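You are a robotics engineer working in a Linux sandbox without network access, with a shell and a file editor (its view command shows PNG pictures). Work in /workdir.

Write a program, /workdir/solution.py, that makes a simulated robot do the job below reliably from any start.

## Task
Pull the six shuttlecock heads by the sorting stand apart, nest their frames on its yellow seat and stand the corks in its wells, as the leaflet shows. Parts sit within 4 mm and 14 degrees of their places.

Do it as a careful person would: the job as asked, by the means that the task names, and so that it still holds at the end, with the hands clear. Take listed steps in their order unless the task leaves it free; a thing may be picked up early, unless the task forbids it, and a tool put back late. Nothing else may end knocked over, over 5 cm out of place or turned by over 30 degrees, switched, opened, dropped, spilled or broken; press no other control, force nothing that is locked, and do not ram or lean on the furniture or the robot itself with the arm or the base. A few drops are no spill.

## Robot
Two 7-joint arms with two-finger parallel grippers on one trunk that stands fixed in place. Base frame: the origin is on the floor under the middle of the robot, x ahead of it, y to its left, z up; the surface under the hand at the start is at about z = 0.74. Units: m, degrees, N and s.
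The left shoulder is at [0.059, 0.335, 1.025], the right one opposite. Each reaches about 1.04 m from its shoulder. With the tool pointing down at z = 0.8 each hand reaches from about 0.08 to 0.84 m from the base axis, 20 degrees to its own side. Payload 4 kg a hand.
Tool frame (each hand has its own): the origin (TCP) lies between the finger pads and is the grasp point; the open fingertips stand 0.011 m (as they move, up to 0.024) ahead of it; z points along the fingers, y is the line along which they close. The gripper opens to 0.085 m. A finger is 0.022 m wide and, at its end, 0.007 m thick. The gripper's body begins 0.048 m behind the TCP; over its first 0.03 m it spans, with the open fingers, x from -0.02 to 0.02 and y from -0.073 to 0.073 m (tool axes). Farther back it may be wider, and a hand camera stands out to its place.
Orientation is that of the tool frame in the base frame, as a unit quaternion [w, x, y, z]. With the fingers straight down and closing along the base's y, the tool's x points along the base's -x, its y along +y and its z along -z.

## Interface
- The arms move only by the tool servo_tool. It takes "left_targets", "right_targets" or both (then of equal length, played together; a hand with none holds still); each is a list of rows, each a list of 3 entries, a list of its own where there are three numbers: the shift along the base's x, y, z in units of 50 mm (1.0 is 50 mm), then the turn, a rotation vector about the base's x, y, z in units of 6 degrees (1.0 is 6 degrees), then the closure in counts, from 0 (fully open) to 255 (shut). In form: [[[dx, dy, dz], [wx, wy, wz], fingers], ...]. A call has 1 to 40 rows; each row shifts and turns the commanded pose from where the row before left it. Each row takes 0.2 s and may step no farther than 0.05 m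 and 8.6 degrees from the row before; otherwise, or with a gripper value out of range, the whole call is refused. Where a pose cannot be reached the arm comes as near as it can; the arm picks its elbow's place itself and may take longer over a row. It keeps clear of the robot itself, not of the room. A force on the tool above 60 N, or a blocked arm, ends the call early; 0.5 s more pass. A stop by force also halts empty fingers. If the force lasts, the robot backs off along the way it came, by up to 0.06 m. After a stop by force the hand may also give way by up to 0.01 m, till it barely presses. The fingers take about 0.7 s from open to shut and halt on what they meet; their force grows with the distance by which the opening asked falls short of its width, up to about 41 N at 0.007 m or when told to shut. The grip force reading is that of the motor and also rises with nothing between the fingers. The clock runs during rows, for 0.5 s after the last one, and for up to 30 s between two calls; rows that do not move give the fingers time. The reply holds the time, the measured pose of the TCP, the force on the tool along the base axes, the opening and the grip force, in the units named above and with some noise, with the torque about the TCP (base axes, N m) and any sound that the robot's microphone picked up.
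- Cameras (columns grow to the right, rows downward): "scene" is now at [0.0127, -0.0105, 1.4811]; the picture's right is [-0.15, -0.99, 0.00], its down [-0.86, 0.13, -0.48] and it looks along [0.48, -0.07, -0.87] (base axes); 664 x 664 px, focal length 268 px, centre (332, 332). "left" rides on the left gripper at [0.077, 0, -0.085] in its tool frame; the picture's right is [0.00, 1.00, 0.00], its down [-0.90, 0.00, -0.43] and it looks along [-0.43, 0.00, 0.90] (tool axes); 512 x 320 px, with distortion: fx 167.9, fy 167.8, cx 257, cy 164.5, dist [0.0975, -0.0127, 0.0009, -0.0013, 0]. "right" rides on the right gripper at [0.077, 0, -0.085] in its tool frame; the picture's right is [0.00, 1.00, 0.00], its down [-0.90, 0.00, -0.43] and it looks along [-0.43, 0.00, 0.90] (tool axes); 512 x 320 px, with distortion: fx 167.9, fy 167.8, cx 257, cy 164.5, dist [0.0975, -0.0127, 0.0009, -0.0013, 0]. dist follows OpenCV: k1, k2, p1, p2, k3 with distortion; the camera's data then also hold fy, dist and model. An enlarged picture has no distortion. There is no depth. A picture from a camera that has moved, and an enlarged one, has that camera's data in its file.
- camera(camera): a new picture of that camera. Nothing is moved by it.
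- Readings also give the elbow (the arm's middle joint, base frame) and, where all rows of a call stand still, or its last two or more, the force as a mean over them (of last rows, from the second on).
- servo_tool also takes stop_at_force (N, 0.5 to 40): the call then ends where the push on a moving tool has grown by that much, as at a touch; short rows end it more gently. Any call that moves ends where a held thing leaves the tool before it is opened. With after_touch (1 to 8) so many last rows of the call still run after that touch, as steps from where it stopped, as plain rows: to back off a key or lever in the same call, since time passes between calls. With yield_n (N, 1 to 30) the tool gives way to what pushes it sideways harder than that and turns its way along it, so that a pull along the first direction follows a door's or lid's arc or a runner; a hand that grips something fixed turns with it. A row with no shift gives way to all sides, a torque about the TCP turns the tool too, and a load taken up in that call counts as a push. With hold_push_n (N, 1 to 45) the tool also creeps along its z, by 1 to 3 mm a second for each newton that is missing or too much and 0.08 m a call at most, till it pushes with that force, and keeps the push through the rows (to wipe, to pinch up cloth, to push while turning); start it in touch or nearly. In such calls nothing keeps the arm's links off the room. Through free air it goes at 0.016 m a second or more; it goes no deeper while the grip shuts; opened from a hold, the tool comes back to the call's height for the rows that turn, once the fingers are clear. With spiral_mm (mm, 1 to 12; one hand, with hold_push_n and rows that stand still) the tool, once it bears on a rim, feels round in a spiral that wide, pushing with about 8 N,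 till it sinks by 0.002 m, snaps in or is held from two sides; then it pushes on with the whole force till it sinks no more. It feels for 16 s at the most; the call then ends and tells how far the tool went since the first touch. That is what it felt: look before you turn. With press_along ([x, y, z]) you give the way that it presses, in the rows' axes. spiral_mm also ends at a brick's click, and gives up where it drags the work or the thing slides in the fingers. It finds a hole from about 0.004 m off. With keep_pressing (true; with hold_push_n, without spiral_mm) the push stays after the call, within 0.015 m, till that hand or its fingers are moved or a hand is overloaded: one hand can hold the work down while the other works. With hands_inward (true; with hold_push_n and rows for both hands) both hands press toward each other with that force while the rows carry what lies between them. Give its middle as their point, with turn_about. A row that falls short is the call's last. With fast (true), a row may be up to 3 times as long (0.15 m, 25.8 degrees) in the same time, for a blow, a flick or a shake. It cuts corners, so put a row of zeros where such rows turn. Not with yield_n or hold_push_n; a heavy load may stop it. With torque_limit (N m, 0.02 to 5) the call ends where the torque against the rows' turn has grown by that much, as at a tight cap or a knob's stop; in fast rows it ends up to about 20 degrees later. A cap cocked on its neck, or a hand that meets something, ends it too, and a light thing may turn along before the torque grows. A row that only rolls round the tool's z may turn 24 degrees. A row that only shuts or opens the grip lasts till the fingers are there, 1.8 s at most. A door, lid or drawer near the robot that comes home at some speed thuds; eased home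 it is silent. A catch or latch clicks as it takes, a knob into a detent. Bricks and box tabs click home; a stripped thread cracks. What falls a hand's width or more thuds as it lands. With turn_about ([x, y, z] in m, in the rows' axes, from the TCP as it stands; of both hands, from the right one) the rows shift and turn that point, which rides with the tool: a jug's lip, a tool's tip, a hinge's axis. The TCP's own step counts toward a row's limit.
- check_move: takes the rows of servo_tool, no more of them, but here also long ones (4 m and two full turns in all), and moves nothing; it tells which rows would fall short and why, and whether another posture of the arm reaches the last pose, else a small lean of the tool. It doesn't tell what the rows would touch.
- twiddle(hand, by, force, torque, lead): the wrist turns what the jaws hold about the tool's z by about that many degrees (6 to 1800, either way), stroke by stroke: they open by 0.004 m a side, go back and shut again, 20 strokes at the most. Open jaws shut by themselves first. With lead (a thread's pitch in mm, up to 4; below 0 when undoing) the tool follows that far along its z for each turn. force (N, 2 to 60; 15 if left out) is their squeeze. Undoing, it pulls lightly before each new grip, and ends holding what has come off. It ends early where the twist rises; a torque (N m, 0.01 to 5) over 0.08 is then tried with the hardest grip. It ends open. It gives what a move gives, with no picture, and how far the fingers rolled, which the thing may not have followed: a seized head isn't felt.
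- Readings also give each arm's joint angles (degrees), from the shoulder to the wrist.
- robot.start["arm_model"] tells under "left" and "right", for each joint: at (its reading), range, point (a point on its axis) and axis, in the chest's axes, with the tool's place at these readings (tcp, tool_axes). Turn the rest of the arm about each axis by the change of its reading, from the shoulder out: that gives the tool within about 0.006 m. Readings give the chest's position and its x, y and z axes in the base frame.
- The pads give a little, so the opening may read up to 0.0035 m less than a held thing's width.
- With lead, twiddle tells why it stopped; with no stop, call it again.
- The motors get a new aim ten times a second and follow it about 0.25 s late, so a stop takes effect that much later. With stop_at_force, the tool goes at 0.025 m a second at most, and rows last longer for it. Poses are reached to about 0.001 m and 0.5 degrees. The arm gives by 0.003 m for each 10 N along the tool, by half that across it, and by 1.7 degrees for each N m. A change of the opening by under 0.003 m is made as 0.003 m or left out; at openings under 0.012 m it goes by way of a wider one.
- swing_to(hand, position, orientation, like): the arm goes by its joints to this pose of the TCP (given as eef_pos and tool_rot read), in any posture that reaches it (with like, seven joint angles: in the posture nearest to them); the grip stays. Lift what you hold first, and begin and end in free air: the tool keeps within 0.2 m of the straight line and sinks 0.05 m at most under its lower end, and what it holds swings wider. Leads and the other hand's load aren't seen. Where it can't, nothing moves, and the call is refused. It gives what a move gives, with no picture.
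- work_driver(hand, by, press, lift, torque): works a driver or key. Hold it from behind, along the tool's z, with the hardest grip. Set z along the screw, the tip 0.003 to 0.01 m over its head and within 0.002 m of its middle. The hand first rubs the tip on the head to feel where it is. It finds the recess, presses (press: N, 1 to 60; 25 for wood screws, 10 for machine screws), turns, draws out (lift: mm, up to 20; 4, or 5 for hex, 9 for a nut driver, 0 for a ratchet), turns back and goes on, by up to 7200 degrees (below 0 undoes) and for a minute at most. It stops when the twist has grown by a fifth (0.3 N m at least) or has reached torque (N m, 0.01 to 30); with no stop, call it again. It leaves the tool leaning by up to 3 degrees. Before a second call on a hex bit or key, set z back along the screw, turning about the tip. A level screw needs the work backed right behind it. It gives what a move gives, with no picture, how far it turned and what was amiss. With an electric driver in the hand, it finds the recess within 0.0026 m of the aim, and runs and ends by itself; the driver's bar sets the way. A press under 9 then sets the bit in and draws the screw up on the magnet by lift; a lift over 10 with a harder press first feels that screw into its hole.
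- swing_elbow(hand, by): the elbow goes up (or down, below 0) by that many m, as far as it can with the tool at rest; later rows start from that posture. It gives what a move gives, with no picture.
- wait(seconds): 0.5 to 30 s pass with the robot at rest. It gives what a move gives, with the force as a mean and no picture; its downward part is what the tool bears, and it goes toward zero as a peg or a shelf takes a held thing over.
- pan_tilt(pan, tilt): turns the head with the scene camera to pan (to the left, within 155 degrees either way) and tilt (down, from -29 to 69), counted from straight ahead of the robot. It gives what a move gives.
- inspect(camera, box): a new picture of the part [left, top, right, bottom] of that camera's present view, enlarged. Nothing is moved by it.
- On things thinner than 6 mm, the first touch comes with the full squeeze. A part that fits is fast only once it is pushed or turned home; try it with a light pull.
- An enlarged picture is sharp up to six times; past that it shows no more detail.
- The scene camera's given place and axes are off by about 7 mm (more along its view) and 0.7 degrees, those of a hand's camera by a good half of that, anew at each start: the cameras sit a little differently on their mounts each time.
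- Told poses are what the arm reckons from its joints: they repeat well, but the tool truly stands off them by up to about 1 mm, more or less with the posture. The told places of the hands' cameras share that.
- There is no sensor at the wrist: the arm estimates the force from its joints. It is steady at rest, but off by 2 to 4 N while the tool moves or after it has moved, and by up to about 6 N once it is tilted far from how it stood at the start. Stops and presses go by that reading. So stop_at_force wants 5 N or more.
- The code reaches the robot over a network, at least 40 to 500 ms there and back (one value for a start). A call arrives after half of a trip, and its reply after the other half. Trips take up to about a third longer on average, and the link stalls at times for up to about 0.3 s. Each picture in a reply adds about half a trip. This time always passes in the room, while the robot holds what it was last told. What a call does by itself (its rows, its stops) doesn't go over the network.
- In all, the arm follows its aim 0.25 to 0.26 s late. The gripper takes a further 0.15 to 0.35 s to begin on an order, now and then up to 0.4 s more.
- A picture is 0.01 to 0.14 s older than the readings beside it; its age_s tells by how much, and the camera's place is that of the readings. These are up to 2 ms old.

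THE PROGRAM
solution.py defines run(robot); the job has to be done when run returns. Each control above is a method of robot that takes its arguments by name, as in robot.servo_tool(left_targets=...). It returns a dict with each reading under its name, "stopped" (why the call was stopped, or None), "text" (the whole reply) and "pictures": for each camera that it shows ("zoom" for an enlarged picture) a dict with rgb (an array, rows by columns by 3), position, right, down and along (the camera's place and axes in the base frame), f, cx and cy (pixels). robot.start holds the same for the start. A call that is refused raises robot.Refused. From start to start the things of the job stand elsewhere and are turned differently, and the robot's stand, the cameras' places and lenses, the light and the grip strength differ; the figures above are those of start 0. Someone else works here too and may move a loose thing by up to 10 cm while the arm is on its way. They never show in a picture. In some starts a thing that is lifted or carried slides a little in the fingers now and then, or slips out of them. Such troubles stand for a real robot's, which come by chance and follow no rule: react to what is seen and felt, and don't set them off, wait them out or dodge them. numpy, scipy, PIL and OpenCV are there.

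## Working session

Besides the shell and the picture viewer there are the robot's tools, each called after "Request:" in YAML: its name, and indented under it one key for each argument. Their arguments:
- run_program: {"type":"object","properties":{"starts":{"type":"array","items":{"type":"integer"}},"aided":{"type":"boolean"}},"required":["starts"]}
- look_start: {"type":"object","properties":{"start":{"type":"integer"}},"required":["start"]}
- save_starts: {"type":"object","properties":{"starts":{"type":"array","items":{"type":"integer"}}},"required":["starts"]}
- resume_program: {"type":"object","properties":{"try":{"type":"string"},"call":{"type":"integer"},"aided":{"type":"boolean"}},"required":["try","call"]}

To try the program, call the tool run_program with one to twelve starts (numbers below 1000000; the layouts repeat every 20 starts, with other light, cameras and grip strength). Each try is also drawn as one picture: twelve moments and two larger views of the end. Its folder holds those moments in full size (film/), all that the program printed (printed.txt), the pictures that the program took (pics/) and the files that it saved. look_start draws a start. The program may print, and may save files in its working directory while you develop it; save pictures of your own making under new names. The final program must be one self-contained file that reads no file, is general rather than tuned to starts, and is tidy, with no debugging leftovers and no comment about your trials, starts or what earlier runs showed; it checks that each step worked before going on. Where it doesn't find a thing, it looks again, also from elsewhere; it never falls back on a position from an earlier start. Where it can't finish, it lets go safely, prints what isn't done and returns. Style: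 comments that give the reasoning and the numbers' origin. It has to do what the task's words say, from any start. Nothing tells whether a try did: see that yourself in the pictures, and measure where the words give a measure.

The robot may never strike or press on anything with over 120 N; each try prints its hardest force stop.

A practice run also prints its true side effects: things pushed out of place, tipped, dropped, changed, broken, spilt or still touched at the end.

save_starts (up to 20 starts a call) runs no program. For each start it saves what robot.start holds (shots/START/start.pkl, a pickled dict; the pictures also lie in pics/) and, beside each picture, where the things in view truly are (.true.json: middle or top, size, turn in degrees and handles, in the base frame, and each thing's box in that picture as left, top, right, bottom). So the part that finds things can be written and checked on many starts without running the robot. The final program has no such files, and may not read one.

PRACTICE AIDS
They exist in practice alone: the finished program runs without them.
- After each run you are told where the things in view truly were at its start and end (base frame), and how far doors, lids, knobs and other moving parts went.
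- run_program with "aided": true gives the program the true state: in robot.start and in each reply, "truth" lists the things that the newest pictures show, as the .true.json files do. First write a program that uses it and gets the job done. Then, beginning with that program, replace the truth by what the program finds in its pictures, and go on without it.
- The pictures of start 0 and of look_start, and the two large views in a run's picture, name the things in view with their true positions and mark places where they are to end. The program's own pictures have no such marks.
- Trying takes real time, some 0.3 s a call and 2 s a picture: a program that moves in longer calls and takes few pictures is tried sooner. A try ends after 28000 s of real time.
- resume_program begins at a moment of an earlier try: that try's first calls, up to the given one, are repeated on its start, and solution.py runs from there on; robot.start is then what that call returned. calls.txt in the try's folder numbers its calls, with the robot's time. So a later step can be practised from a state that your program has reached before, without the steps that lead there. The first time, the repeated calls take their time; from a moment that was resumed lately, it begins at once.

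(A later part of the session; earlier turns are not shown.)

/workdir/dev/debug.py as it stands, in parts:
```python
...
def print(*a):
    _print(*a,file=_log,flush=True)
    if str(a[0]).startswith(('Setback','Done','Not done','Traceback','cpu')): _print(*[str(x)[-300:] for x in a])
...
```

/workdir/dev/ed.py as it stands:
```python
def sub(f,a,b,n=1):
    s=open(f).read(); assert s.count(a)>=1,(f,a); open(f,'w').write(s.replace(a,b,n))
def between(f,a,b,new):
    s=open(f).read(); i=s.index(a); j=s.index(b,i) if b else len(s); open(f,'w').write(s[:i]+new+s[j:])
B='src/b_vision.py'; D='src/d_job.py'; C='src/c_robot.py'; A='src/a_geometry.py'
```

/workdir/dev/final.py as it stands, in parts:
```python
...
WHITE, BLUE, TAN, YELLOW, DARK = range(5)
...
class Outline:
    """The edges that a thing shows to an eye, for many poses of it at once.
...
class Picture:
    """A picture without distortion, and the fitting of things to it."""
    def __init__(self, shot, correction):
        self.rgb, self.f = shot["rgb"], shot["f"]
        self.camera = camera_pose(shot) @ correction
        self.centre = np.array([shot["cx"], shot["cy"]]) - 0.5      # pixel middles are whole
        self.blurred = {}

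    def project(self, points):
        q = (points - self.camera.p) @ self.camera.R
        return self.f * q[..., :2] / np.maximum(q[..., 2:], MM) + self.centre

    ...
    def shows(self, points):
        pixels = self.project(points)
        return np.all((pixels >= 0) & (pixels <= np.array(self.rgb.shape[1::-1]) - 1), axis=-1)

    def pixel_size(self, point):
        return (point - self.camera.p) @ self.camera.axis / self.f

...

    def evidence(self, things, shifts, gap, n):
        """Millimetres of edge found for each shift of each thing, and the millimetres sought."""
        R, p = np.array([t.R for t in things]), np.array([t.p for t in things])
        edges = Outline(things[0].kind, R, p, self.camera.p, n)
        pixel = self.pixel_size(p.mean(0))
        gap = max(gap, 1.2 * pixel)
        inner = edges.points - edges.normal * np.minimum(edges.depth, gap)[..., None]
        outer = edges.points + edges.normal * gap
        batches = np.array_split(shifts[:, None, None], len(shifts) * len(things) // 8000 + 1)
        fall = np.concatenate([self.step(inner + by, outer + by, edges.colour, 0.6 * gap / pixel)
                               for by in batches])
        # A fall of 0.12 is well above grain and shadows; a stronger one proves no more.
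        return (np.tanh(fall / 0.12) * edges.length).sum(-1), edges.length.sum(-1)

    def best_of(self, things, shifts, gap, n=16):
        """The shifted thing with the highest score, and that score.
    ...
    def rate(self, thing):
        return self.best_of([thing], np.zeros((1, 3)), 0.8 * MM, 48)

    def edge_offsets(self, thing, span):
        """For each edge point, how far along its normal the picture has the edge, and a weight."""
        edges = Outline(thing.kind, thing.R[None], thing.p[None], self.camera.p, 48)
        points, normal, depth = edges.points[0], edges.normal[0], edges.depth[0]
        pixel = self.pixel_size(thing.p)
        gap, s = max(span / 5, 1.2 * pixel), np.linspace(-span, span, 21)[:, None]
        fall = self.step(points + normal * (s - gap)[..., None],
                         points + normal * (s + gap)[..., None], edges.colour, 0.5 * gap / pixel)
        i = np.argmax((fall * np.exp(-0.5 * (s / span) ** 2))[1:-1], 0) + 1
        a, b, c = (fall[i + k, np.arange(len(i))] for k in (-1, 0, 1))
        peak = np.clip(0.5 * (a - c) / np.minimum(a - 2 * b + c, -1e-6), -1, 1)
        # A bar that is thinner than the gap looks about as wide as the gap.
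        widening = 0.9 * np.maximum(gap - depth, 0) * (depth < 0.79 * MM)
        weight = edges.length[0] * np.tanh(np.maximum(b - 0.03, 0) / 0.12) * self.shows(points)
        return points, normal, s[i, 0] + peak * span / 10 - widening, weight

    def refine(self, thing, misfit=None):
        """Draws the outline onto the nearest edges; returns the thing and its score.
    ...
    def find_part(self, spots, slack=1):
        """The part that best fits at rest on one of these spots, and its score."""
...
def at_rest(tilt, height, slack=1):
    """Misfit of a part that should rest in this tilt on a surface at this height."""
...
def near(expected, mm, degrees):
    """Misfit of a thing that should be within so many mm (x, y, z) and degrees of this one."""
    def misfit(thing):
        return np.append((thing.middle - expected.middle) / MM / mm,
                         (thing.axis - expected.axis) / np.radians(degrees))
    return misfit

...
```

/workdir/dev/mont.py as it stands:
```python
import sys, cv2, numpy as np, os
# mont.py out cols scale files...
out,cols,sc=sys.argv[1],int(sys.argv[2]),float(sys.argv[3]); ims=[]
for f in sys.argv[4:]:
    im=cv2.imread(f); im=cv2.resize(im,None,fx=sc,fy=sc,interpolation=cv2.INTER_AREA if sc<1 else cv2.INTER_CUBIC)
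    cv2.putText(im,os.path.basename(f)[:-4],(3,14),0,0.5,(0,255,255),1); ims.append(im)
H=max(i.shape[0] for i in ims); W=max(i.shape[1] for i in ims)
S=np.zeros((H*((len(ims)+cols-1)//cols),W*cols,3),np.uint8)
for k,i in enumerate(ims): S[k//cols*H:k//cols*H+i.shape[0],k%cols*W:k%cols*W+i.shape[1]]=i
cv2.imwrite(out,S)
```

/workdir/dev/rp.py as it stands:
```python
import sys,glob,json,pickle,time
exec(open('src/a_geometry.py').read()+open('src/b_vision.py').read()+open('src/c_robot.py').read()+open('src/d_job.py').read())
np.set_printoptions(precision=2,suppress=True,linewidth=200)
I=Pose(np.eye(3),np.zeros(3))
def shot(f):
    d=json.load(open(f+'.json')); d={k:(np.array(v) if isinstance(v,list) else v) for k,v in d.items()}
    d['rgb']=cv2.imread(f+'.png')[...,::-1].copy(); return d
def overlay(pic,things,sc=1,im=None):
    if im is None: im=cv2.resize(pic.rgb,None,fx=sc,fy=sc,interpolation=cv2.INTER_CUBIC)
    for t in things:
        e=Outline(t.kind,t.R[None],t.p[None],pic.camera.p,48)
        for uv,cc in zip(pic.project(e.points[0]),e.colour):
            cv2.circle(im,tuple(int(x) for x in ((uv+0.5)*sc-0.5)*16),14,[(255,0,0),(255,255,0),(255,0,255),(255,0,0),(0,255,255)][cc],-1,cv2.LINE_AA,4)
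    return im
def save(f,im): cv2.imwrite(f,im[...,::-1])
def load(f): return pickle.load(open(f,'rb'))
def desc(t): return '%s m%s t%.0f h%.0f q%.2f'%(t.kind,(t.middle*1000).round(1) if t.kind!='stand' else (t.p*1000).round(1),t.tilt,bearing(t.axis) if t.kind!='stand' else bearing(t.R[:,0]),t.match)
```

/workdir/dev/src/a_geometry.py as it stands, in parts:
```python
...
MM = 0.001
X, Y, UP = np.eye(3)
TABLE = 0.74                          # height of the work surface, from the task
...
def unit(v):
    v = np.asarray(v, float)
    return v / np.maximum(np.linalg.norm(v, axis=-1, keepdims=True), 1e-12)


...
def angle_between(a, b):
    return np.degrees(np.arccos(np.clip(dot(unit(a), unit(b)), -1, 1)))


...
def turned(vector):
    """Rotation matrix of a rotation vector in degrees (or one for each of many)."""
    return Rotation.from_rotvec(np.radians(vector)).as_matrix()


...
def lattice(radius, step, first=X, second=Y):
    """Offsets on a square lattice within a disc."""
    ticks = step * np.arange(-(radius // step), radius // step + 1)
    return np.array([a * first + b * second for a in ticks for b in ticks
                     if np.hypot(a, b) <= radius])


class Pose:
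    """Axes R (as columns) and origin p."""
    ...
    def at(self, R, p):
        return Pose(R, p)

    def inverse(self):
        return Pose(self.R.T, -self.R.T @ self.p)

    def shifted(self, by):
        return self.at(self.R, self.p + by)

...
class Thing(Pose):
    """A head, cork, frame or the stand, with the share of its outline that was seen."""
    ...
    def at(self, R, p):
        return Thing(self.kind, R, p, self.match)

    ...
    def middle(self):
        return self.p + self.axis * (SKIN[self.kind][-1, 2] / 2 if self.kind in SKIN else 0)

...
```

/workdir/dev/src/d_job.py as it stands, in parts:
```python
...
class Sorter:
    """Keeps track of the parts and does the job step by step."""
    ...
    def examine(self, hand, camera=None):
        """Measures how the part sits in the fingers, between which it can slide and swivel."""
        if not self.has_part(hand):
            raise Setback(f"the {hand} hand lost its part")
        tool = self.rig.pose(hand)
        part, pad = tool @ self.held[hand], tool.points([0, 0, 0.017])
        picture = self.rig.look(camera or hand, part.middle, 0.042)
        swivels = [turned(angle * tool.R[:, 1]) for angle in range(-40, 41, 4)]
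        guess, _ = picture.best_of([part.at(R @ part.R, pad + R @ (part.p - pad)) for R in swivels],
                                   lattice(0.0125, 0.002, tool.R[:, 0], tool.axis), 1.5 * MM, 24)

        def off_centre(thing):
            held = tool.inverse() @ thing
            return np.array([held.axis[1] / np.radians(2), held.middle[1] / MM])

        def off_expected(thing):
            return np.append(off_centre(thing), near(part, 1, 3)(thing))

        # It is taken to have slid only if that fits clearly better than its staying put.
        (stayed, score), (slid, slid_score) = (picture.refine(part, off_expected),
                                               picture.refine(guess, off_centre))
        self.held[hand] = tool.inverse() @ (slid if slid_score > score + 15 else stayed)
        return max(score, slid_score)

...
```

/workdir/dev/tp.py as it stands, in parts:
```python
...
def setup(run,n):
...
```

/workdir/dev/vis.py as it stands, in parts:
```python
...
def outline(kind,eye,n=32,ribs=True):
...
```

View /tmp/m.png

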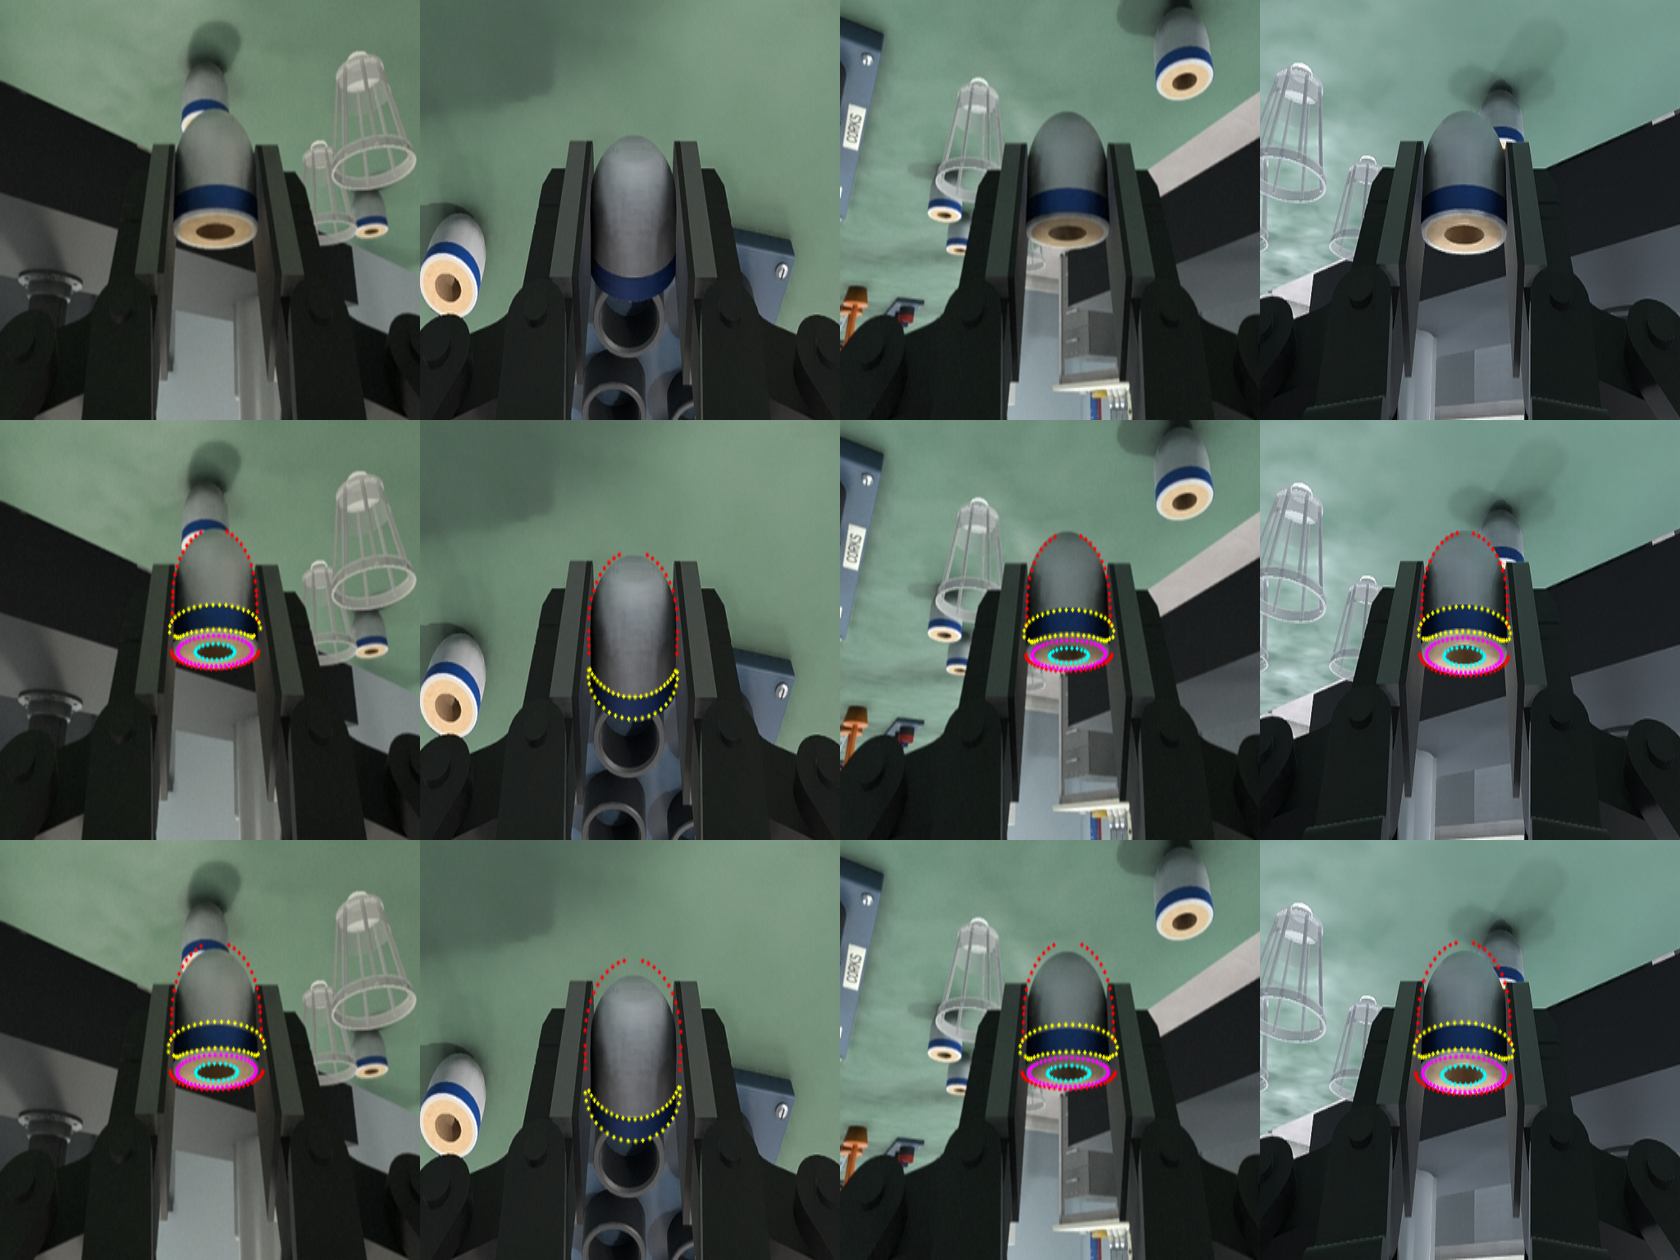

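```bash
cd /workdir/dev; nproc; cat > t11.py <<'EOF'
import os; os.environ['OMP_NUM_THREADS']='1'; os.environ['OPENBLAS_NUM_THREADS']='1'
exec(open('rp.py').read()); cv2.setNumThreads(1)
from multiprocessing import Pool
class R: pass
def one(a):
    f,mode=a
    d=load(f); pic=Picture(d['shot'],Pose(*d['corr'][1:])); tool=Pose(*d['tool'][1:]); held=Thing(*d['held'])
    k='cork' if held.kind=='cork' else 'frame'; c=lambda t:t.p+t.axis*{'cork':0.0115,'frame':0.02,'head':0.038}[t.kind]
    T=[x for x in d['truth'] or [] if x['name']=='used '+k]
    if not T: return None
    x=min(T,key=lambda x:np.linalg.norm(np.array(x['centre'])-c(tool@held)))
    if np.linalg.norm(np.array(x['centre'])-c(tool@held))>0.012: return None
    rng=np.random.default_rng(abs(hash(f[-20:]))%1000 if 0 else sum(map(ord,f)))
    if mode==1:   # the part has slid by 3..7 mm
        a=rng.uniform(0,6.28); held=held.shifted(rng.uniform(3,7)*MM*np.array([np.cos(a),0,np.sin(a)]))
    if mode==2:   # along gravity
        g=tool.R.T@UP; g[1]=0; held=held.shifted(rng.uniform(3,7)*MM*unit(g))
    if mode==3:
        Q=turned(rng.choice([-1,1])*rng.uniform(8,25)*Y); pad=np.array([0,0,0.017]); held=held.at(Q@held.R,pad+Q@(held.p-pad))
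    s=Sorter.__new__(Sorter); s.rig=R(); s.rig.pose=lambda h:tool; s.rig.width=lambda h:0.026; s.rig.look=lambda *a:pic; s.held={'h':held}
    sc=s.examine('h'); new=tool@s.held['h']
    grp=held.kind+('L' if (tool@held).tilt>45 and held.kind=='cork' else 'S' if held.kind=='cork' and angle_between(tool.axis,-UP)>20 else '')
    return f,mode,grp,(c(new)-x['centre'])*1000,new.tilt-x.get('tilt',0)
if __name__=='__main__':
    fs=sorted(glob.glob('../runs/01[567]_start*/exam*.pkl'))
    step=int(sys.argv[1]); modes=[int(m) for m in sys.argv[2]]
    with Pool(os.cpu_count()) as p: res=[r for r in p.map(one,[(f,m) for m in modes for f in (fs if m==0 else fs[::step])],4) if r]
    for m in modes:
        for g in ('head','frame','cork','corkS','corkL'):
            r=[x for x in res if x[1]==m and x[2]==g]
            if not r: continue
            xy=np.array([np.linalg.norm(x[3][:2]) for x in r]); z=np.array([abs(x[3][2]) for x in r]); t=np.array([abs(x[4]) for x in r])
            print('mode',m,g,len(r),'xy med %.1f p90 %.1f max %.1f n>3:%d | z med %.1f max %.1f n>3.5:%d | tilt med %.1f max %.0f n>6:%d'%(np.median(xy),np.percentile(xy,90),xy.max(),(xy>3).sum(),np.median(z),z.max(),(z>3.5).sum(),np.median(t),t.max(),(t>6).sum()))
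    for x in res:
        if x[1]==0 and (np.abs(x[3]).max()>3.5 or abs(x[4])>6): print(x)
EOF
time python t11.py 3 0123
```

```text
2
mode 0 head 124 xy med 0.7 p90 1.5 max 2.4 n>3:0 | z med 0.3 max 2.8 n>3.5:0 | tilt med 0.6 max 2 n>6:0
mode 0 frame 249 xy med 0.8 p90 1.5 max 2.1 n>3:0 | z med 0.5 max 2.8 n>3.5:0 | tilt med 0.8 max 3 n>6:0
mode 0 cork 115 xy med 0.7 p90 1.3 max 2.0 n>3:0 | z med 0.3 max 1.0 n>3.5:0 | tilt med 0.6 max 2 n>6:0
mode 0 corkS 127 xy med 0.9 p90 1.6 max 9.2 n>3:3 | z med 0.5 max 2.1 n>3.5:0 | tilt med 0.7 max 4 n>6:0
mode 0 corkL 130 xy med 0.9 p90 1.5 max 8.1 n>3:1 | z med 0.4 max 5.6 n>3.5:1 | tilt med 1.3 max 9 n>6:2
mode 1 head 44 xy med 1.2 p90 2.7 max 3.4 n>3:1 | z med 0.9 max 3.8 n>3.5:2 | tilt med 0.5 max 2 n>6:0
mode 1 frame 82 xy med 0.9 p90 1.9 max 3.7 n>3:1 | z med 1.0 max 2.5 n>3.5:0 | tilt med 0.7 max 4 n>6:0
mode 1 cork 38 xy med 0.9 p90 2.7 max 4.0 n>3:3 | z med 0.7 max 4.1 n>3.5:3 | tilt med 0.7 max 2 n>6:0
mode 1 corkS 43 xy med 2.3 p90 4.2 max 5.1 n>3:12 | z med 1.0 max 5.1 n>3.5:4 | tilt med 1.9 max 21 n>6:14
mode 1 corkL 42 xy med 1.2 p90 4.2 max 10.5 n>3:9 | z med 1.6 max 9.5 n>3.5:8 | tilt med 2.7 max 18 n>6:3
mode 2 head 44 xy med 1.1 p90 1.8 max 2.8 n>3:0 | z med 1.0 max 2.6 n>3.5:0 | tilt med 0.5 max 2 n>6:0
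mode 2 frame 82 xy med 0.9 p90 1.7 max 2.4 n>3:0 | z med 1.0 max 2.3 n>3.5:0 | tilt med 0.7 max 2 n>6:0
mode 2 cork 38 xy med 1.2 p90 2.8 max 3.5 n>3:3 | z med 0.6 max 4.9 n>3.5:7 | tilt med 0.6 max 2 n>6:0
mode 2 corkS 43 xy med 1.5 p90 4.0 max 4.5 n>3:11 | z med 1.1 max 5.2 n>3.5:5 | tilt med 1.5 max 21 n>6:12
mode 2 corkL 42 xy med 1.1 p90 2.1 max 12.2 n>3:1 | z med 1.6 max 11.0 n>3.5:1 | tilt med 1.5 max 41 n>6:2
mode 3 head 44 xy med 1.1 p90 2.0 max 5.7 n>3:1 | z med 0.5 max 11.2 n>3.5:2 | tilt med 0.6 max 7 n>6:1
mode 3 frame 82 xy med 1.0 p90 1.7 max 2.4 n>3:0 | z med 0.9 max 2.3 n>3.5:0 | tilt med 0.8 max 2 n>6:0
mode 3 cork 38 xy med 0.7 p90 1.5 max 2.6 n>3:0 | z med 0.4 max 2.7 n>3.5:0 | tilt med 0.6 max 5 n>6:0
mode 3 corkS 43 xy med 2.5 p90 4.3 max 6.2 n>3:13 | z med 0.6 max 2.3 n>3.5:0 | tilt med 6.6 max 25 n>6:23
mode 3 corkL 42 xy med 0.8 p90 1.3 max 6.4 n>3:1 | z med 0.8 max 6.4 n>3.5:1 | tilt med 9.7 max 27 n>6:27
('../runs/016_start11/exam016.pkl', 0, 'corkS', array([4.99, 4.68, 1.71]), np.float64(-0.5235124662628416))
('../runs/016_start6/exam025.pkl', 0, 'corkL', array([ 0.08,  0.88, -0.22]), np.float64(7.382618560170172))
('../runs/016_start9/exam037.pkl', 0, 'corkL', array([ 2.17, -7.84,  5.63]), np.float64(8.722063679970304))
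('../runs/017_start15/exam018.pkl', 0, 'corkS', array([ 4.5 , -8.04,  1.42]), np.float64(0.9655169041251173))
('../runs/017_start16/exam012.pkl', 0, 'corkS', array([ 7.24, -5.72,  2.06]), np.float64(-0.002608003097331557))
real	1m0.276s
user	1m44.987s
sys	0m13.749s
```

```bash
cd /workdir/dev; cp -r src src_bak1; python - <<'EOF'
exec(open('ed.py').read())
sub(B,'''        self.blurred = {}

''','''        self.blurred = {}
        self.jaws = None        # the line along which fingers close on the part that is sought

''')
sub(B,'''    def evidence(self, things, shifts, gap, n):
        """Millimetres of edge found for each shift of each thing, and the millimetres sought."""
        R, p = np.array([t.R for t in things]), np.array([t.p for t in things])
        edges = Outline(things[0].kind, R, p, self.camera.p, n)
        pixel = self.pixel_size(p.mean(0))
''','''    def outline(self, things, n):
        R, p = np.array([t.R for t in things]), np.array([t.p for t in things])
        edges = Outline(things[0].kind, R, p, self.camera.p, n)
        if self.jaws is not None and things[0].kind == "cork":
            # The pads shade a cork's flanks, and their own pale faces would pass for those.
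            edges.length *= (edges.colour != WHITE) | (abs(edges.normal @ self.jaws) < float(os.environ.get('A',0.8)))
        return edges

    def evidence(self, things, shifts, gap, n):
        """Millimetres of edge found for each shift of each thing, and the millimetres sought."""
        edges = self.outline(things, n)
        pixel = self.pixel_size(np.mean([t.p for t in things], axis=0))
''')
sub(B,'edges = Outline(thing.kind, thing.R[None], thing.p[None], self.camera.p, 48)','edges = self.outline([thing], 48)')
sub(D,'''        swivels = [turned''','''        picture.jaws = tool.R[:, 1]
        swivels = [turned''')
sub(D,'''        def off_expected(thing):
            return np.append(off_centre(thing), near(part, 1, 3)(thing))

        # It is taken to have slid only if that fits clearly better than its staying put.
        (stayed, score), (slid, slid_score) = (picture.refine(part, off_expected),
                                               picture.refine(guess, off_centre))
        self.held[hand] = tool.inverse() @ (slid if slid_score > score + 15 else stayed)
''','''        def within(mm, degrees):
            return lambda thing: np.append(off_centre(thing), near(part, mm, degrees)(thing))

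        # It is taken to have slid only if that fits clearly better than its staying put.
        (stayed, score), (slid, slid_score) = (picture.refine(part, within(1, 3)),
                                               picture.refine(guess, within(float(os.environ.get('B',100)), 30)))
        self.held[hand] = tool.inverse() @ (slid if slid_score > score + float(os.environ.get('C',15)) else stayed)
''')
EOF
for v in "0.8 100 15" "0.8 4 8" "0.6 4 5"; do set -- $v; echo "== $v"; A=$1 B=$2 C=$3 python t11.py 3 0123 | grep cork; done
```

```text
== 0.8 100 15
mode 0 cork 115 xy med 0.7 p90 1.3 max 2.0 n>3:0 | z med 0.3 max 1.0 n>3.5:0 | tilt med 0.6 max 2 n>6:0
mode 0 corkS 127 xy med 0.8 p90 1.5 max 2.1 n>3:0 | z med 0.5 max 1.5 n>3.5:0 | tilt med 0.7 max 4 n>6:0
mode 0 corkL 130 xy med 0.8 p90 1.3 max 2.1 n>3:0 | z med 0.4 max 2.2 n>3.5:0 | tilt med 1.3 max 7 n>6:2
mode 1 cork 38 xy med 0.8 p90 2.0 max 4.0 n>3:2 | z med 0.6 max 3.9 n>3.5:2 | tilt med 0.6 max 2 n>6:0
mode 1 corkS 43 xy med 2.2 p90 3.8 max 6.1 n>3:12 | z med 0.9 max 5.6 n>3.5:2 | tilt med 2.3 max 15 n>6:15
mode 1 corkL 42 xy med 1.0 p90 3.6 max 4.9 n>3:6 | z med 1.1 max 4.6 n>3.5:4 | tilt med 3.0 max 13 n>6:2
mode 2 cork 38 xy med 1.1 p90 2.6 max 3.6 n>3:3 | z med 0.6 max 5.0 n>3.5:6 | tilt med 0.6 max 2 n>6:0
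mode 2 corkS 43 xy med 1.0 p90 3.5 max 6.2 n>3:8 | z med 1.7 max 6.6 n>3.5:13 | tilt med 0.7 max 15 n>6:4
mode 2 corkL 42 xy med 1.0 p90 1.9 max 2.6 n>3:0 | z med 1.3 max 3.3 n>3.5:0 | tilt med 2.1 max 7 n>6:1
mode 3 cork 38 xy med 0.7 p90 1.4 max 2.5 n>3:0 | z med 0.4 max 2.7 n>3.5:0 | tilt med 0.6 max 4 n>6:0
mode 3 corkS 43 xy med 2.4 p90 4.1 max 6.2 n>3:12 | z med 0.6 max 5.6 n>3.5:2 | tilt med 5.9 max 22 n>6:21
mode 3 corkL 42 xy med 0.9 p90 1.2 max 2.0 n>3:0 | z med 0.6 max 1.9 n>3.5:0 | tilt med 6.1 max 27 n>6:22
('../runs/016_start6/exam025.pkl', 0, 'corkL', array([-0.08,  1.06, -0.09]), np.float64(7.245979985487978))
('../runs/017_start17/exam004.pkl', 0, 'corkL', array([-0.57,  0.52, -0.76]), np.float64(7.260703440380993))
== 0.8 4 8
mode 0 cork 115 xy med 0.7 p90 1.3 max 2.0 n>3:0 | z med 0.3 max 1.0 n>3.5:0 | tilt med 0.6 max 2 n>6:0
mode 0 corkS 127 xy med 0.8 p90 1.5 max 2.1 n>3:0 | z med 0.5 max 1.5 n>3.5:0 | tilt med 0.7 max 4 n>6:0
mode 0 corkL 130 xy med 0.8 p90 1.3 max 2.1 n>3:0 | z med 0.4 max 2.2 n>3.5:0 | tilt med 1.3 max 7 n>6:2
mode 1 cork 38 xy med 0.8 p90 1.9 max 2.6 n>3:0 | z med 0.4 max 3.9 n>3.5:1 | tilt med 0.7 max 2 n>6:0
mode 1 corkS 43 xy med 1.4 p90 3.1 max 5.0 n>3:6 | z med 0.9 max 3.0 n>3.5:0 | tilt med 1.7 max 15 n>6:11
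mode 1 corkL 42 xy med 1.0 p90 3.6 max 5.8 n>3:7 | z med 1.1 max 4.6 n>3.5:4 | tilt med 2.8 max 13 n>6:5
mode 2 cork 38 xy med 0.9 p90 2.0 max 3.4 n>3:1 | z med 0.5 max 3.4 n>3.5:0 | tilt med 0.6 max 2 n>6:0
mode 2 corkS 43 xy med 1.5 p90 2.9 max 4.3 n>3:4 | z med 1.0 max 5.0 n>3.5:5 | tilt med 1.0 max 20 n>6:9
mode 2 corkL 42 xy med 1.3 p90 2.1 max 2.9 n>3:0 | z med 1.3 max 3.3 n>3.5:0 | tilt med 2.0 max 12 n>6:5
mode 3 cork 38 xy med 0.7 p90 1.5 max 2.5 n>3:0 | z med 0.4 max 2.7 n>3.5:0 | tilt med 0.6 max 4 n>6:0
mode 3 corkS 43 xy med 2.1 p90 3.1 max 4.8 n>3:6 | z med 0.5 max 2.8 n>3.5:0 | tilt med 2.7 max 22 n>6:18
mode 3 corkL 42 xy med 0.8 p90 1.3 max 1.7 n>3:0 | z med 0.6 max 1.8 n>3.5:0 | tilt med 4.5 max 20 n>6:14
('../runs/016_start6/exam025.pkl', 0, 'corkL', array([-0.08,  1.06, -0.09]), np.float64(7.245979985487978))
('../runs/017_start17/exam004.pkl', 0, 'corkL', array([-0.57,  0.52, -0.76]), np.float64(7.260703440380993))
== 0.6 4 5
mode 0 cork 115 xy med 0.7 p90 1.3 max 2.0 n>3:0 | z med 0.3 max 1.0 n>3.5:0 | tilt med 0.6 max 2 n>6:0
mode 0 corkS 127 xy med 0.8 p90 1.5 max 1.8 n>3:0 | z med 0.5 max 1.5 n>3.5:0 | tilt med 0.7 max 5 n>6:0
mode 0 corkL 130 xy med 0.8 p90 1.3 max 2.1 n>3:0 | z med 0.4 max 2.4 n>3.5:0 | tilt med 1.3 max 13 n>6:5
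mode 1 cork 38 xy med 0.8 p90 1.7 max 2.1 n>3:0 | z med 0.4 max 2.7 n>3.5:0 | tilt med 0.7 max 2 n>6:0
mode 1 corkS 43 xy med 1.1 p90 3.0 max 5.0 n>3:4 | z med 1.0 max 3.4 n>3.5:0 | tilt med 1.3 max 15 n>6:9
mode 1 corkL 42 xy med 1.2 p90 3.6 max 5.8 n>3:8 | z med 1.2 max 4.6 n>3.5:3 | tilt med 3.0 max 13 n>6:6
mode 2 cork 38 xy med 0.9 p90 2.2 max 3.0 n>3:0 | z med 0.5 max 2.9 n>3.5:0 | tilt med 0.5 max 1 n>6:0
mode 2 corkS 43 xy med 1.7 p90 2.9 max 3.5 n>3:4 | z med 0.9 max 5.8 n>3.5:2 | tilt med 1.0 max 15 n>6:12
mode 2 corkL 42 xy med 1.2 p90 2.2 max 3.7 n>3:2 | z med 1.1 max 4.4 n>3.5:2 | tilt med 2.2 max 12 n>6:4
mode 3 cork 38 xy med 0.7 p90 1.2 max 2.4 n>3:0 | z med 0.4 max 1.2 n>3.5:0 | tilt med 0.6 max 1 n>6:0
mode 3 corkS 43 xy med 2.1 p90 3.0 max 4.9 n>3:6 | z med 0.6 max 2.1 n>3.5:0 | tilt med 3.0 max 20 n>6:18
mode 3 corkL 42 xy med 0.7 p90 1.3 max 1.6 n>3:0 | z med 0.6 max 1.7 n>3.5:0 | tilt med 3.9 max 20 n>6:11
('../runs/016_start6/exam025.pkl', 0, 'corkL', array([-0.08,  1.16, -0.02]), np.float64(7.391576477672544))
('../runs/017_start15/exam025.pkl', 0, 'corkL', array([ 0.76,  0.29, -0.66]), np.float64(6.337978847648799))
('../runs/017_start17/exam004.pkl', 0, 'corkL', array([-0.58,  0.39, -0.76]), np.float64(7.979926978332827))
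('../runs/017_start18/exam023.pkl', 0, 'corkL', array([ 0.47,  0.12, -0.85]), np.float64(6.150472303951219))
('../runs/017_start19/exam017.pkl', 0, 'corkL', array([ 0.03, -0.48,  0.01]), np.float64(12.906925288963023))
```

```bash
cd /workdir/dev; python - <<'EOF'
exec(open('ed.py').read())
sub(B,"float(os.environ.get('A',0.8))","0.7")
sub(D,"within(float(os.environ.get('B',100)), 30)","within(4, 30)")
sub(D,"float(os.environ.get('C',15))","8")
EOF
python t11.py 3 0123; cd ../runs; python ../dev/mont.py /tmp/m.png 2 1 016_start9/map01.png 017_start15/map02.png 017_start15/map04.png 017_start17/map02.png
```

```text
mode 0 head 124 xy med 0.7 p90 1.5 max 2.4 n>3:0 | z med 0.3 max 2.6 n>3.5:0 | tilt med 0.6 max 2 n>6:0
mode 0 frame 249 xy med 0.8 p90 1.5 max 2.4 n>3:0 | z med 0.5 max 2.8 n>3.5:0 | tilt med 0.8 max 3 n>6:0
mode 0 cork 115 xy med 0.7 p90 1.3 max 2.0 n>3:0 | z med 0.3 max 1.0 n>3.5:0 | tilt med 0.6 max 2 n>6:0
mode 0 corkS 127 xy med 0.8 p90 1.5 max 2.1 n>3:0 | z med 0.5 max 1.5 n>3.5:0 | tilt med 0.7 max 5 n>6:0
mode 0 corkL 130 xy med 0.8 p90 1.4 max 2.1 n>3:0 | z med 0.4 max 2.4 n>3.5:0 | tilt med 1.3 max 8 n>6:2
mode 1 head 44 xy med 1.1 p90 2.4 max 3.4 n>3:1 | z med 0.9 max 3.8 n>3.5:2 | tilt med 0.5 max 2 n>6:0
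mode 1 frame 82 xy med 0.9 p90 1.8 max 3.7 n>3:1 | z med 0.7 max 2.5 n>3.5:0 | tilt med 0.7 max 4 n>6:0
mode 1 cork 38 xy med 0.8 p90 1.9 max 2.7 n>3:0 | z med 0.4 max 3.9 n>3.5:1 | tilt med 0.7 max 2 n>6:0
mode 1 corkS 43 xy med 1.4 p90 3.3 max 5.0 n>3:5 | z med 0.9 max 5.3 n>3.5:1 | tilt med 1.5 max 15 n>6:10
mode 1 corkL 42 xy med 1.1 p90 3.6 max 5.8 n>3:7 | z med 1.1 max 4.6 n>3.5:4 | tilt med 2.7 max 12 n>6:4
mode 2 head 44 xy med 0.9 p90 1.8 max 2.8 n>3:0 | z med 0.5 max 2.4 n>3.5:0 | tilt med 0.5 max 2 n>6:0
mode 2 frame 82 xy med 0.7 p90 1.5 max 2.1 n>3:0 | z med 0.6 max 1.8 n>3.5:0 | tilt med 0.7 max 2 n>6:0
mode 2 cork 38 xy med 0.9 p90 2.1 max 2.8 n>3:0 | z med 0.5 max 3.5 n>3.5:0 | tilt med 0.5 max 1 n>6:0
mode 2 corkS 43 xy med 1.6 p90 2.9 max 3.6 n>3:4 | z med 0.9 max 5.5 n>3.5:3 | tilt med 1.4 max 15 n>6:11
mode 2 corkL 42 xy med 1.3 p90 2.2 max 2.9 n>3:0 | z med 1.5 max 3.3 n>3.5:0 | tilt med 1.9 max 12 n>6:5
mode 3 head 44 xy med 1.1 p90 2.0 max 2.5 n>3:0 | z med 0.6 max 4.4 n>3.5:1 | tilt med 0.7 max 4 n>6:0
mode 3 frame 82 xy med 0.9 p90 1.7 max 2.4 n>3:0 | z med 0.7 max 2.1 n>3.5:0 | tilt med 0.7 max 3 n>6:0
mode 3 cork 38 xy med 0.7 p90 1.2 max 2.2 n>3:0 | z med 0.4 max 1.1 n>3.5:0 | tilt med 0.6 max 1 n>6:0
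mode 3 corkS 43 xy med 2.1 p90 3.0 max 4.9 n>3:5 | z med 0.5 max 2.0 n>3.5:0 | tilt med 2.9 max 20 n>6:18
mode 3 corkL 42 xy med 0.9 p90 1.3 max 1.6 n>3:0 | z med 0.6 max 1.8 n>3.5:0 | tilt med 4.3 max 20 n>6:13
('../runs/016_start6/exam025.pkl', 0, 'corkL', array([-0.08,  1.1 , -0.05]), np.float64(7.2172503177055916))
('../runs/017_start17/exam004.pkl', 0, 'corkL', array([-0.55,  0.41, -0.77]), np.float64(7.853011594055957))
```

View /tmp/m.png

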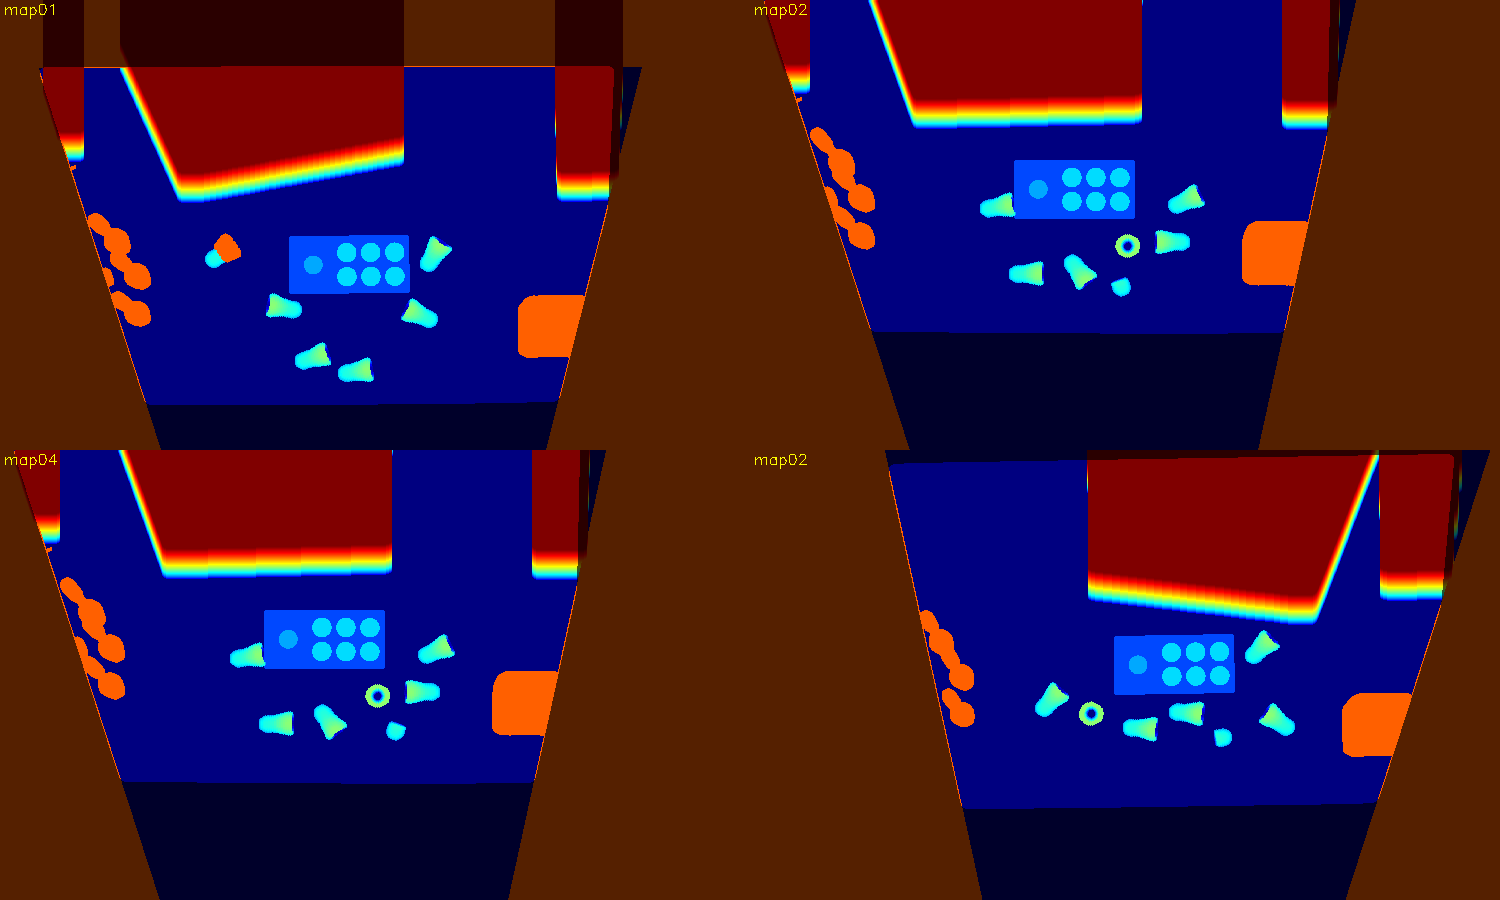

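```bash
cd /workdir/dev; cat tp.py; ls ../runs/016_start9/pics | head -30
```

```text
exec(open('rp.py').read())
import re
from numpy import array
class Bot:
    Refused=RuntimeError
    def __init__(s,n): s.start=load(f'../shots/{n}/start.pkl')
def setup(run,n):
    d=f'../runs/{run}_start{n}'; l=open(d+'/log.txt').readline()
    s=Sorter(Bot(n)); m=re.match(r't\d+ stand \[(.*?)\] (\S+) (\{.*)',l)
    s.stand=Thing('stand',turned(float(m[2])*UP),np.array(m[1].split(),float)/1000)
    s.rig.correction={k:Pose(Rotation.from_rotvec(v[1]/1000).as_matrix(),v[0]/1000) for k,v in eval(m[3]).items()}
    zs=sorted(glob.glob(d+'/pics/*_zoom.json')); f=[z for z in zs if abs(json.load(open(z))['position'][2]-1.48)<0.05][0][:-5]
    s.table=Table(Picture(shot(f),s.rig.correction['scene']),s.stand)
    T=json.load(open(f'/workdir/shots/{n}/pics/000_scene.true.json'))['things']
    for c in T:
        if c['name']=='used cork':
            h=resting('head',82,c['yaw'],np.array([0,0,TABLE])); s.loose.append(h.shifted((c['centre']-h.points([0,0,0.0115]))*[1,1,0]))
    for p in s.loose: s.table.explain(p)
    s.table.settle(); s.update_heights()
    for h in SIDE:
        p=s.home(h); s.rig.reading[h+'_eef_pos']=p.p; x,y,z,w=Rotation.from_matrix(p.R).as_quat(); s.rig.reading[h+'_tool_rot']=[w,x,y,z]
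    return s
def best(s,part,purpose):
    s.update_heights(but=part); g=next(s.grips(part,purpose),None)
    if not g: return None
    hand,tool,w=g; held=tool.inverse()@part
    return '%s slant%.0f roll%.0f w%.0f bite%.1f'%(hand[0],slant(held),np.degrees(np.arcsin(tool.R[2,1])),w*1000,1000*(fingertip(w)-held.points([0,0,0.012 if w<0.03 else 0.056])[2]))
if __name__=='__main__':
  ims=[]
  for n in (1,2,3,4,5,6):
    s=setup('015',n); t=time.time(); print(n,[best(s,p,'pull') or ('MOVE',best(s,p,'move')) for p in s.loose],'%.1f'%(time.time()-t))
    im=cv2.applyColorMap(np.uint8(np.clip((s.heights-TABLE)/0.12,0,1)**0.6*255),cv2.COLORMAP_JET)[::-1,::-1][110:420,130:620].copy(); ims.append(im)
    rng=np.random.default_rng(n); base=list(s.loose); res={'pull':0,'move':0,'none':0}
    for k in range(120):
        i=rng.integers(6); a=rng.uniform(0,6.28); spot=np.append(base[i].middle[:2]+rng.uniform(0.03,0.1)*np.array([np.cos(a),np.sin(a)]),TABLE)
        p=resting('head',82,rng.uniform(0,360),spot); s.loose=base[:i]+base[i+1:]; s.update_heights()
        if (s.table.value(s.heights,p.skin)>TABLE).any() or not s.table.value(s.table.top,p.skin).all(): continue
        s.loose.append(p); r='pull' if best(s,p,'pull') else 'move' if best(s,p,'move') else 'none'; res[r]+=1
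        if r!='pull':
            for c in s.table.index(p.skin): cv2.circle(im,(int(749-c[1]-130),int(449-c[0]-110)),0,(255,255,255) if r=='none' else (255,0,255))
    print('   ',res)
  cv2.imwrite('/tmp/m.png',np.vstack([np.hstack(ims[:3]),np.hstack(ims[3:])]))
000_left.json
000_left.png
000_right.json
000_right.png
000_scene.json
000_scene.png
005_scene.json
005_scene.png
006_zoom.json
006_zoom.png
007_zoom.json
007_zoom.png
009_zoom.json
009_zoom.png
012_zoom.json
012_zoom.png
016_zoom.json
016_zoom.png
019_zoom.json
019_zoom.png
021_zoom.json
021_zoom.png
022_zoom.json
022_zoom.png
023_zoom.json
023_zoom.png
025_zoom.json
025_zoom.png
026_zoom.json
026_zoom.png
```

```bash
cd /workdir/dev; cat > t12.py <<'EOF'
exec(open('tp.py').read().split("if __name__")[0])
s=setup('016',9); h=s.loose[0]; ims=[]
for n in ('021','022','023'):
    sh=shot(f'../runs/016_start9/pics/{n}_zoom'); print(sh['rgb'].shape,sh['f'],sh['position'])
    if sh['position'][2]<1.4: continue
    pic=Picture(sh,s.rig.correction['scene'])
    if not pic.shows(h.middle): continue
    g,sc=pic.best_of([h.at(h.R@turned(a*UP),h.p) for a in range(0,45,5)],lattice(0.004,0.001),MM,48); f,sc=pic.refine(g,at_rest(82,TABLE)); print(desc(h),desc(f),sc, pic.rate(Thing('cork',f.R,f.p))[1])
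    p,sc=pic.find_part(np.append(h.middle[:2],TABLE)+lattice(0.03,0.004)); print(desc(p),sc)
    c=pic.project(h.middle); r=int(0.06/pic.pixel_size(h.middle)); k=250/r
    for t in ([],[f]):
        im=overlay(pic,t,4); ims.append(cv2.warpAffine(im,np.float32([[k/4,0,250-c[0]*k],[0,k/4,250-c[1]*k]]),(500,500),flags=cv2.INTER_AREA))
save('/tmp/m.png',np.hstack(ims))
EOF
python t12.py
```

```text
(664, 664, 3) 575.8 [0.01 0.   1.48]
head m[492.7 305.  755.8] t82 h-60 q0.00 head m[490.3 305.1 755.6] t82 h-59 q0.57 96.66156394315075 56.871921935559186
head m[490.3 305.1 755.6] t82 h-59 q0.57 96.9456633078513
(664, 664, 3) 1626.6 [0.01 0.   1.48]
head m[492.7 305.  755.8] t82 h-60 q0.00 head m[490.3 305.2 755.6] t81 h-59 q0.69 147.929713812692 59.235303342100714
cork m[480.5 321.2 753.1] t89 h-56 q0.97 57.05852549644355
(664, 664, 3) 1599.9 [0.01 0.   1.48]
```

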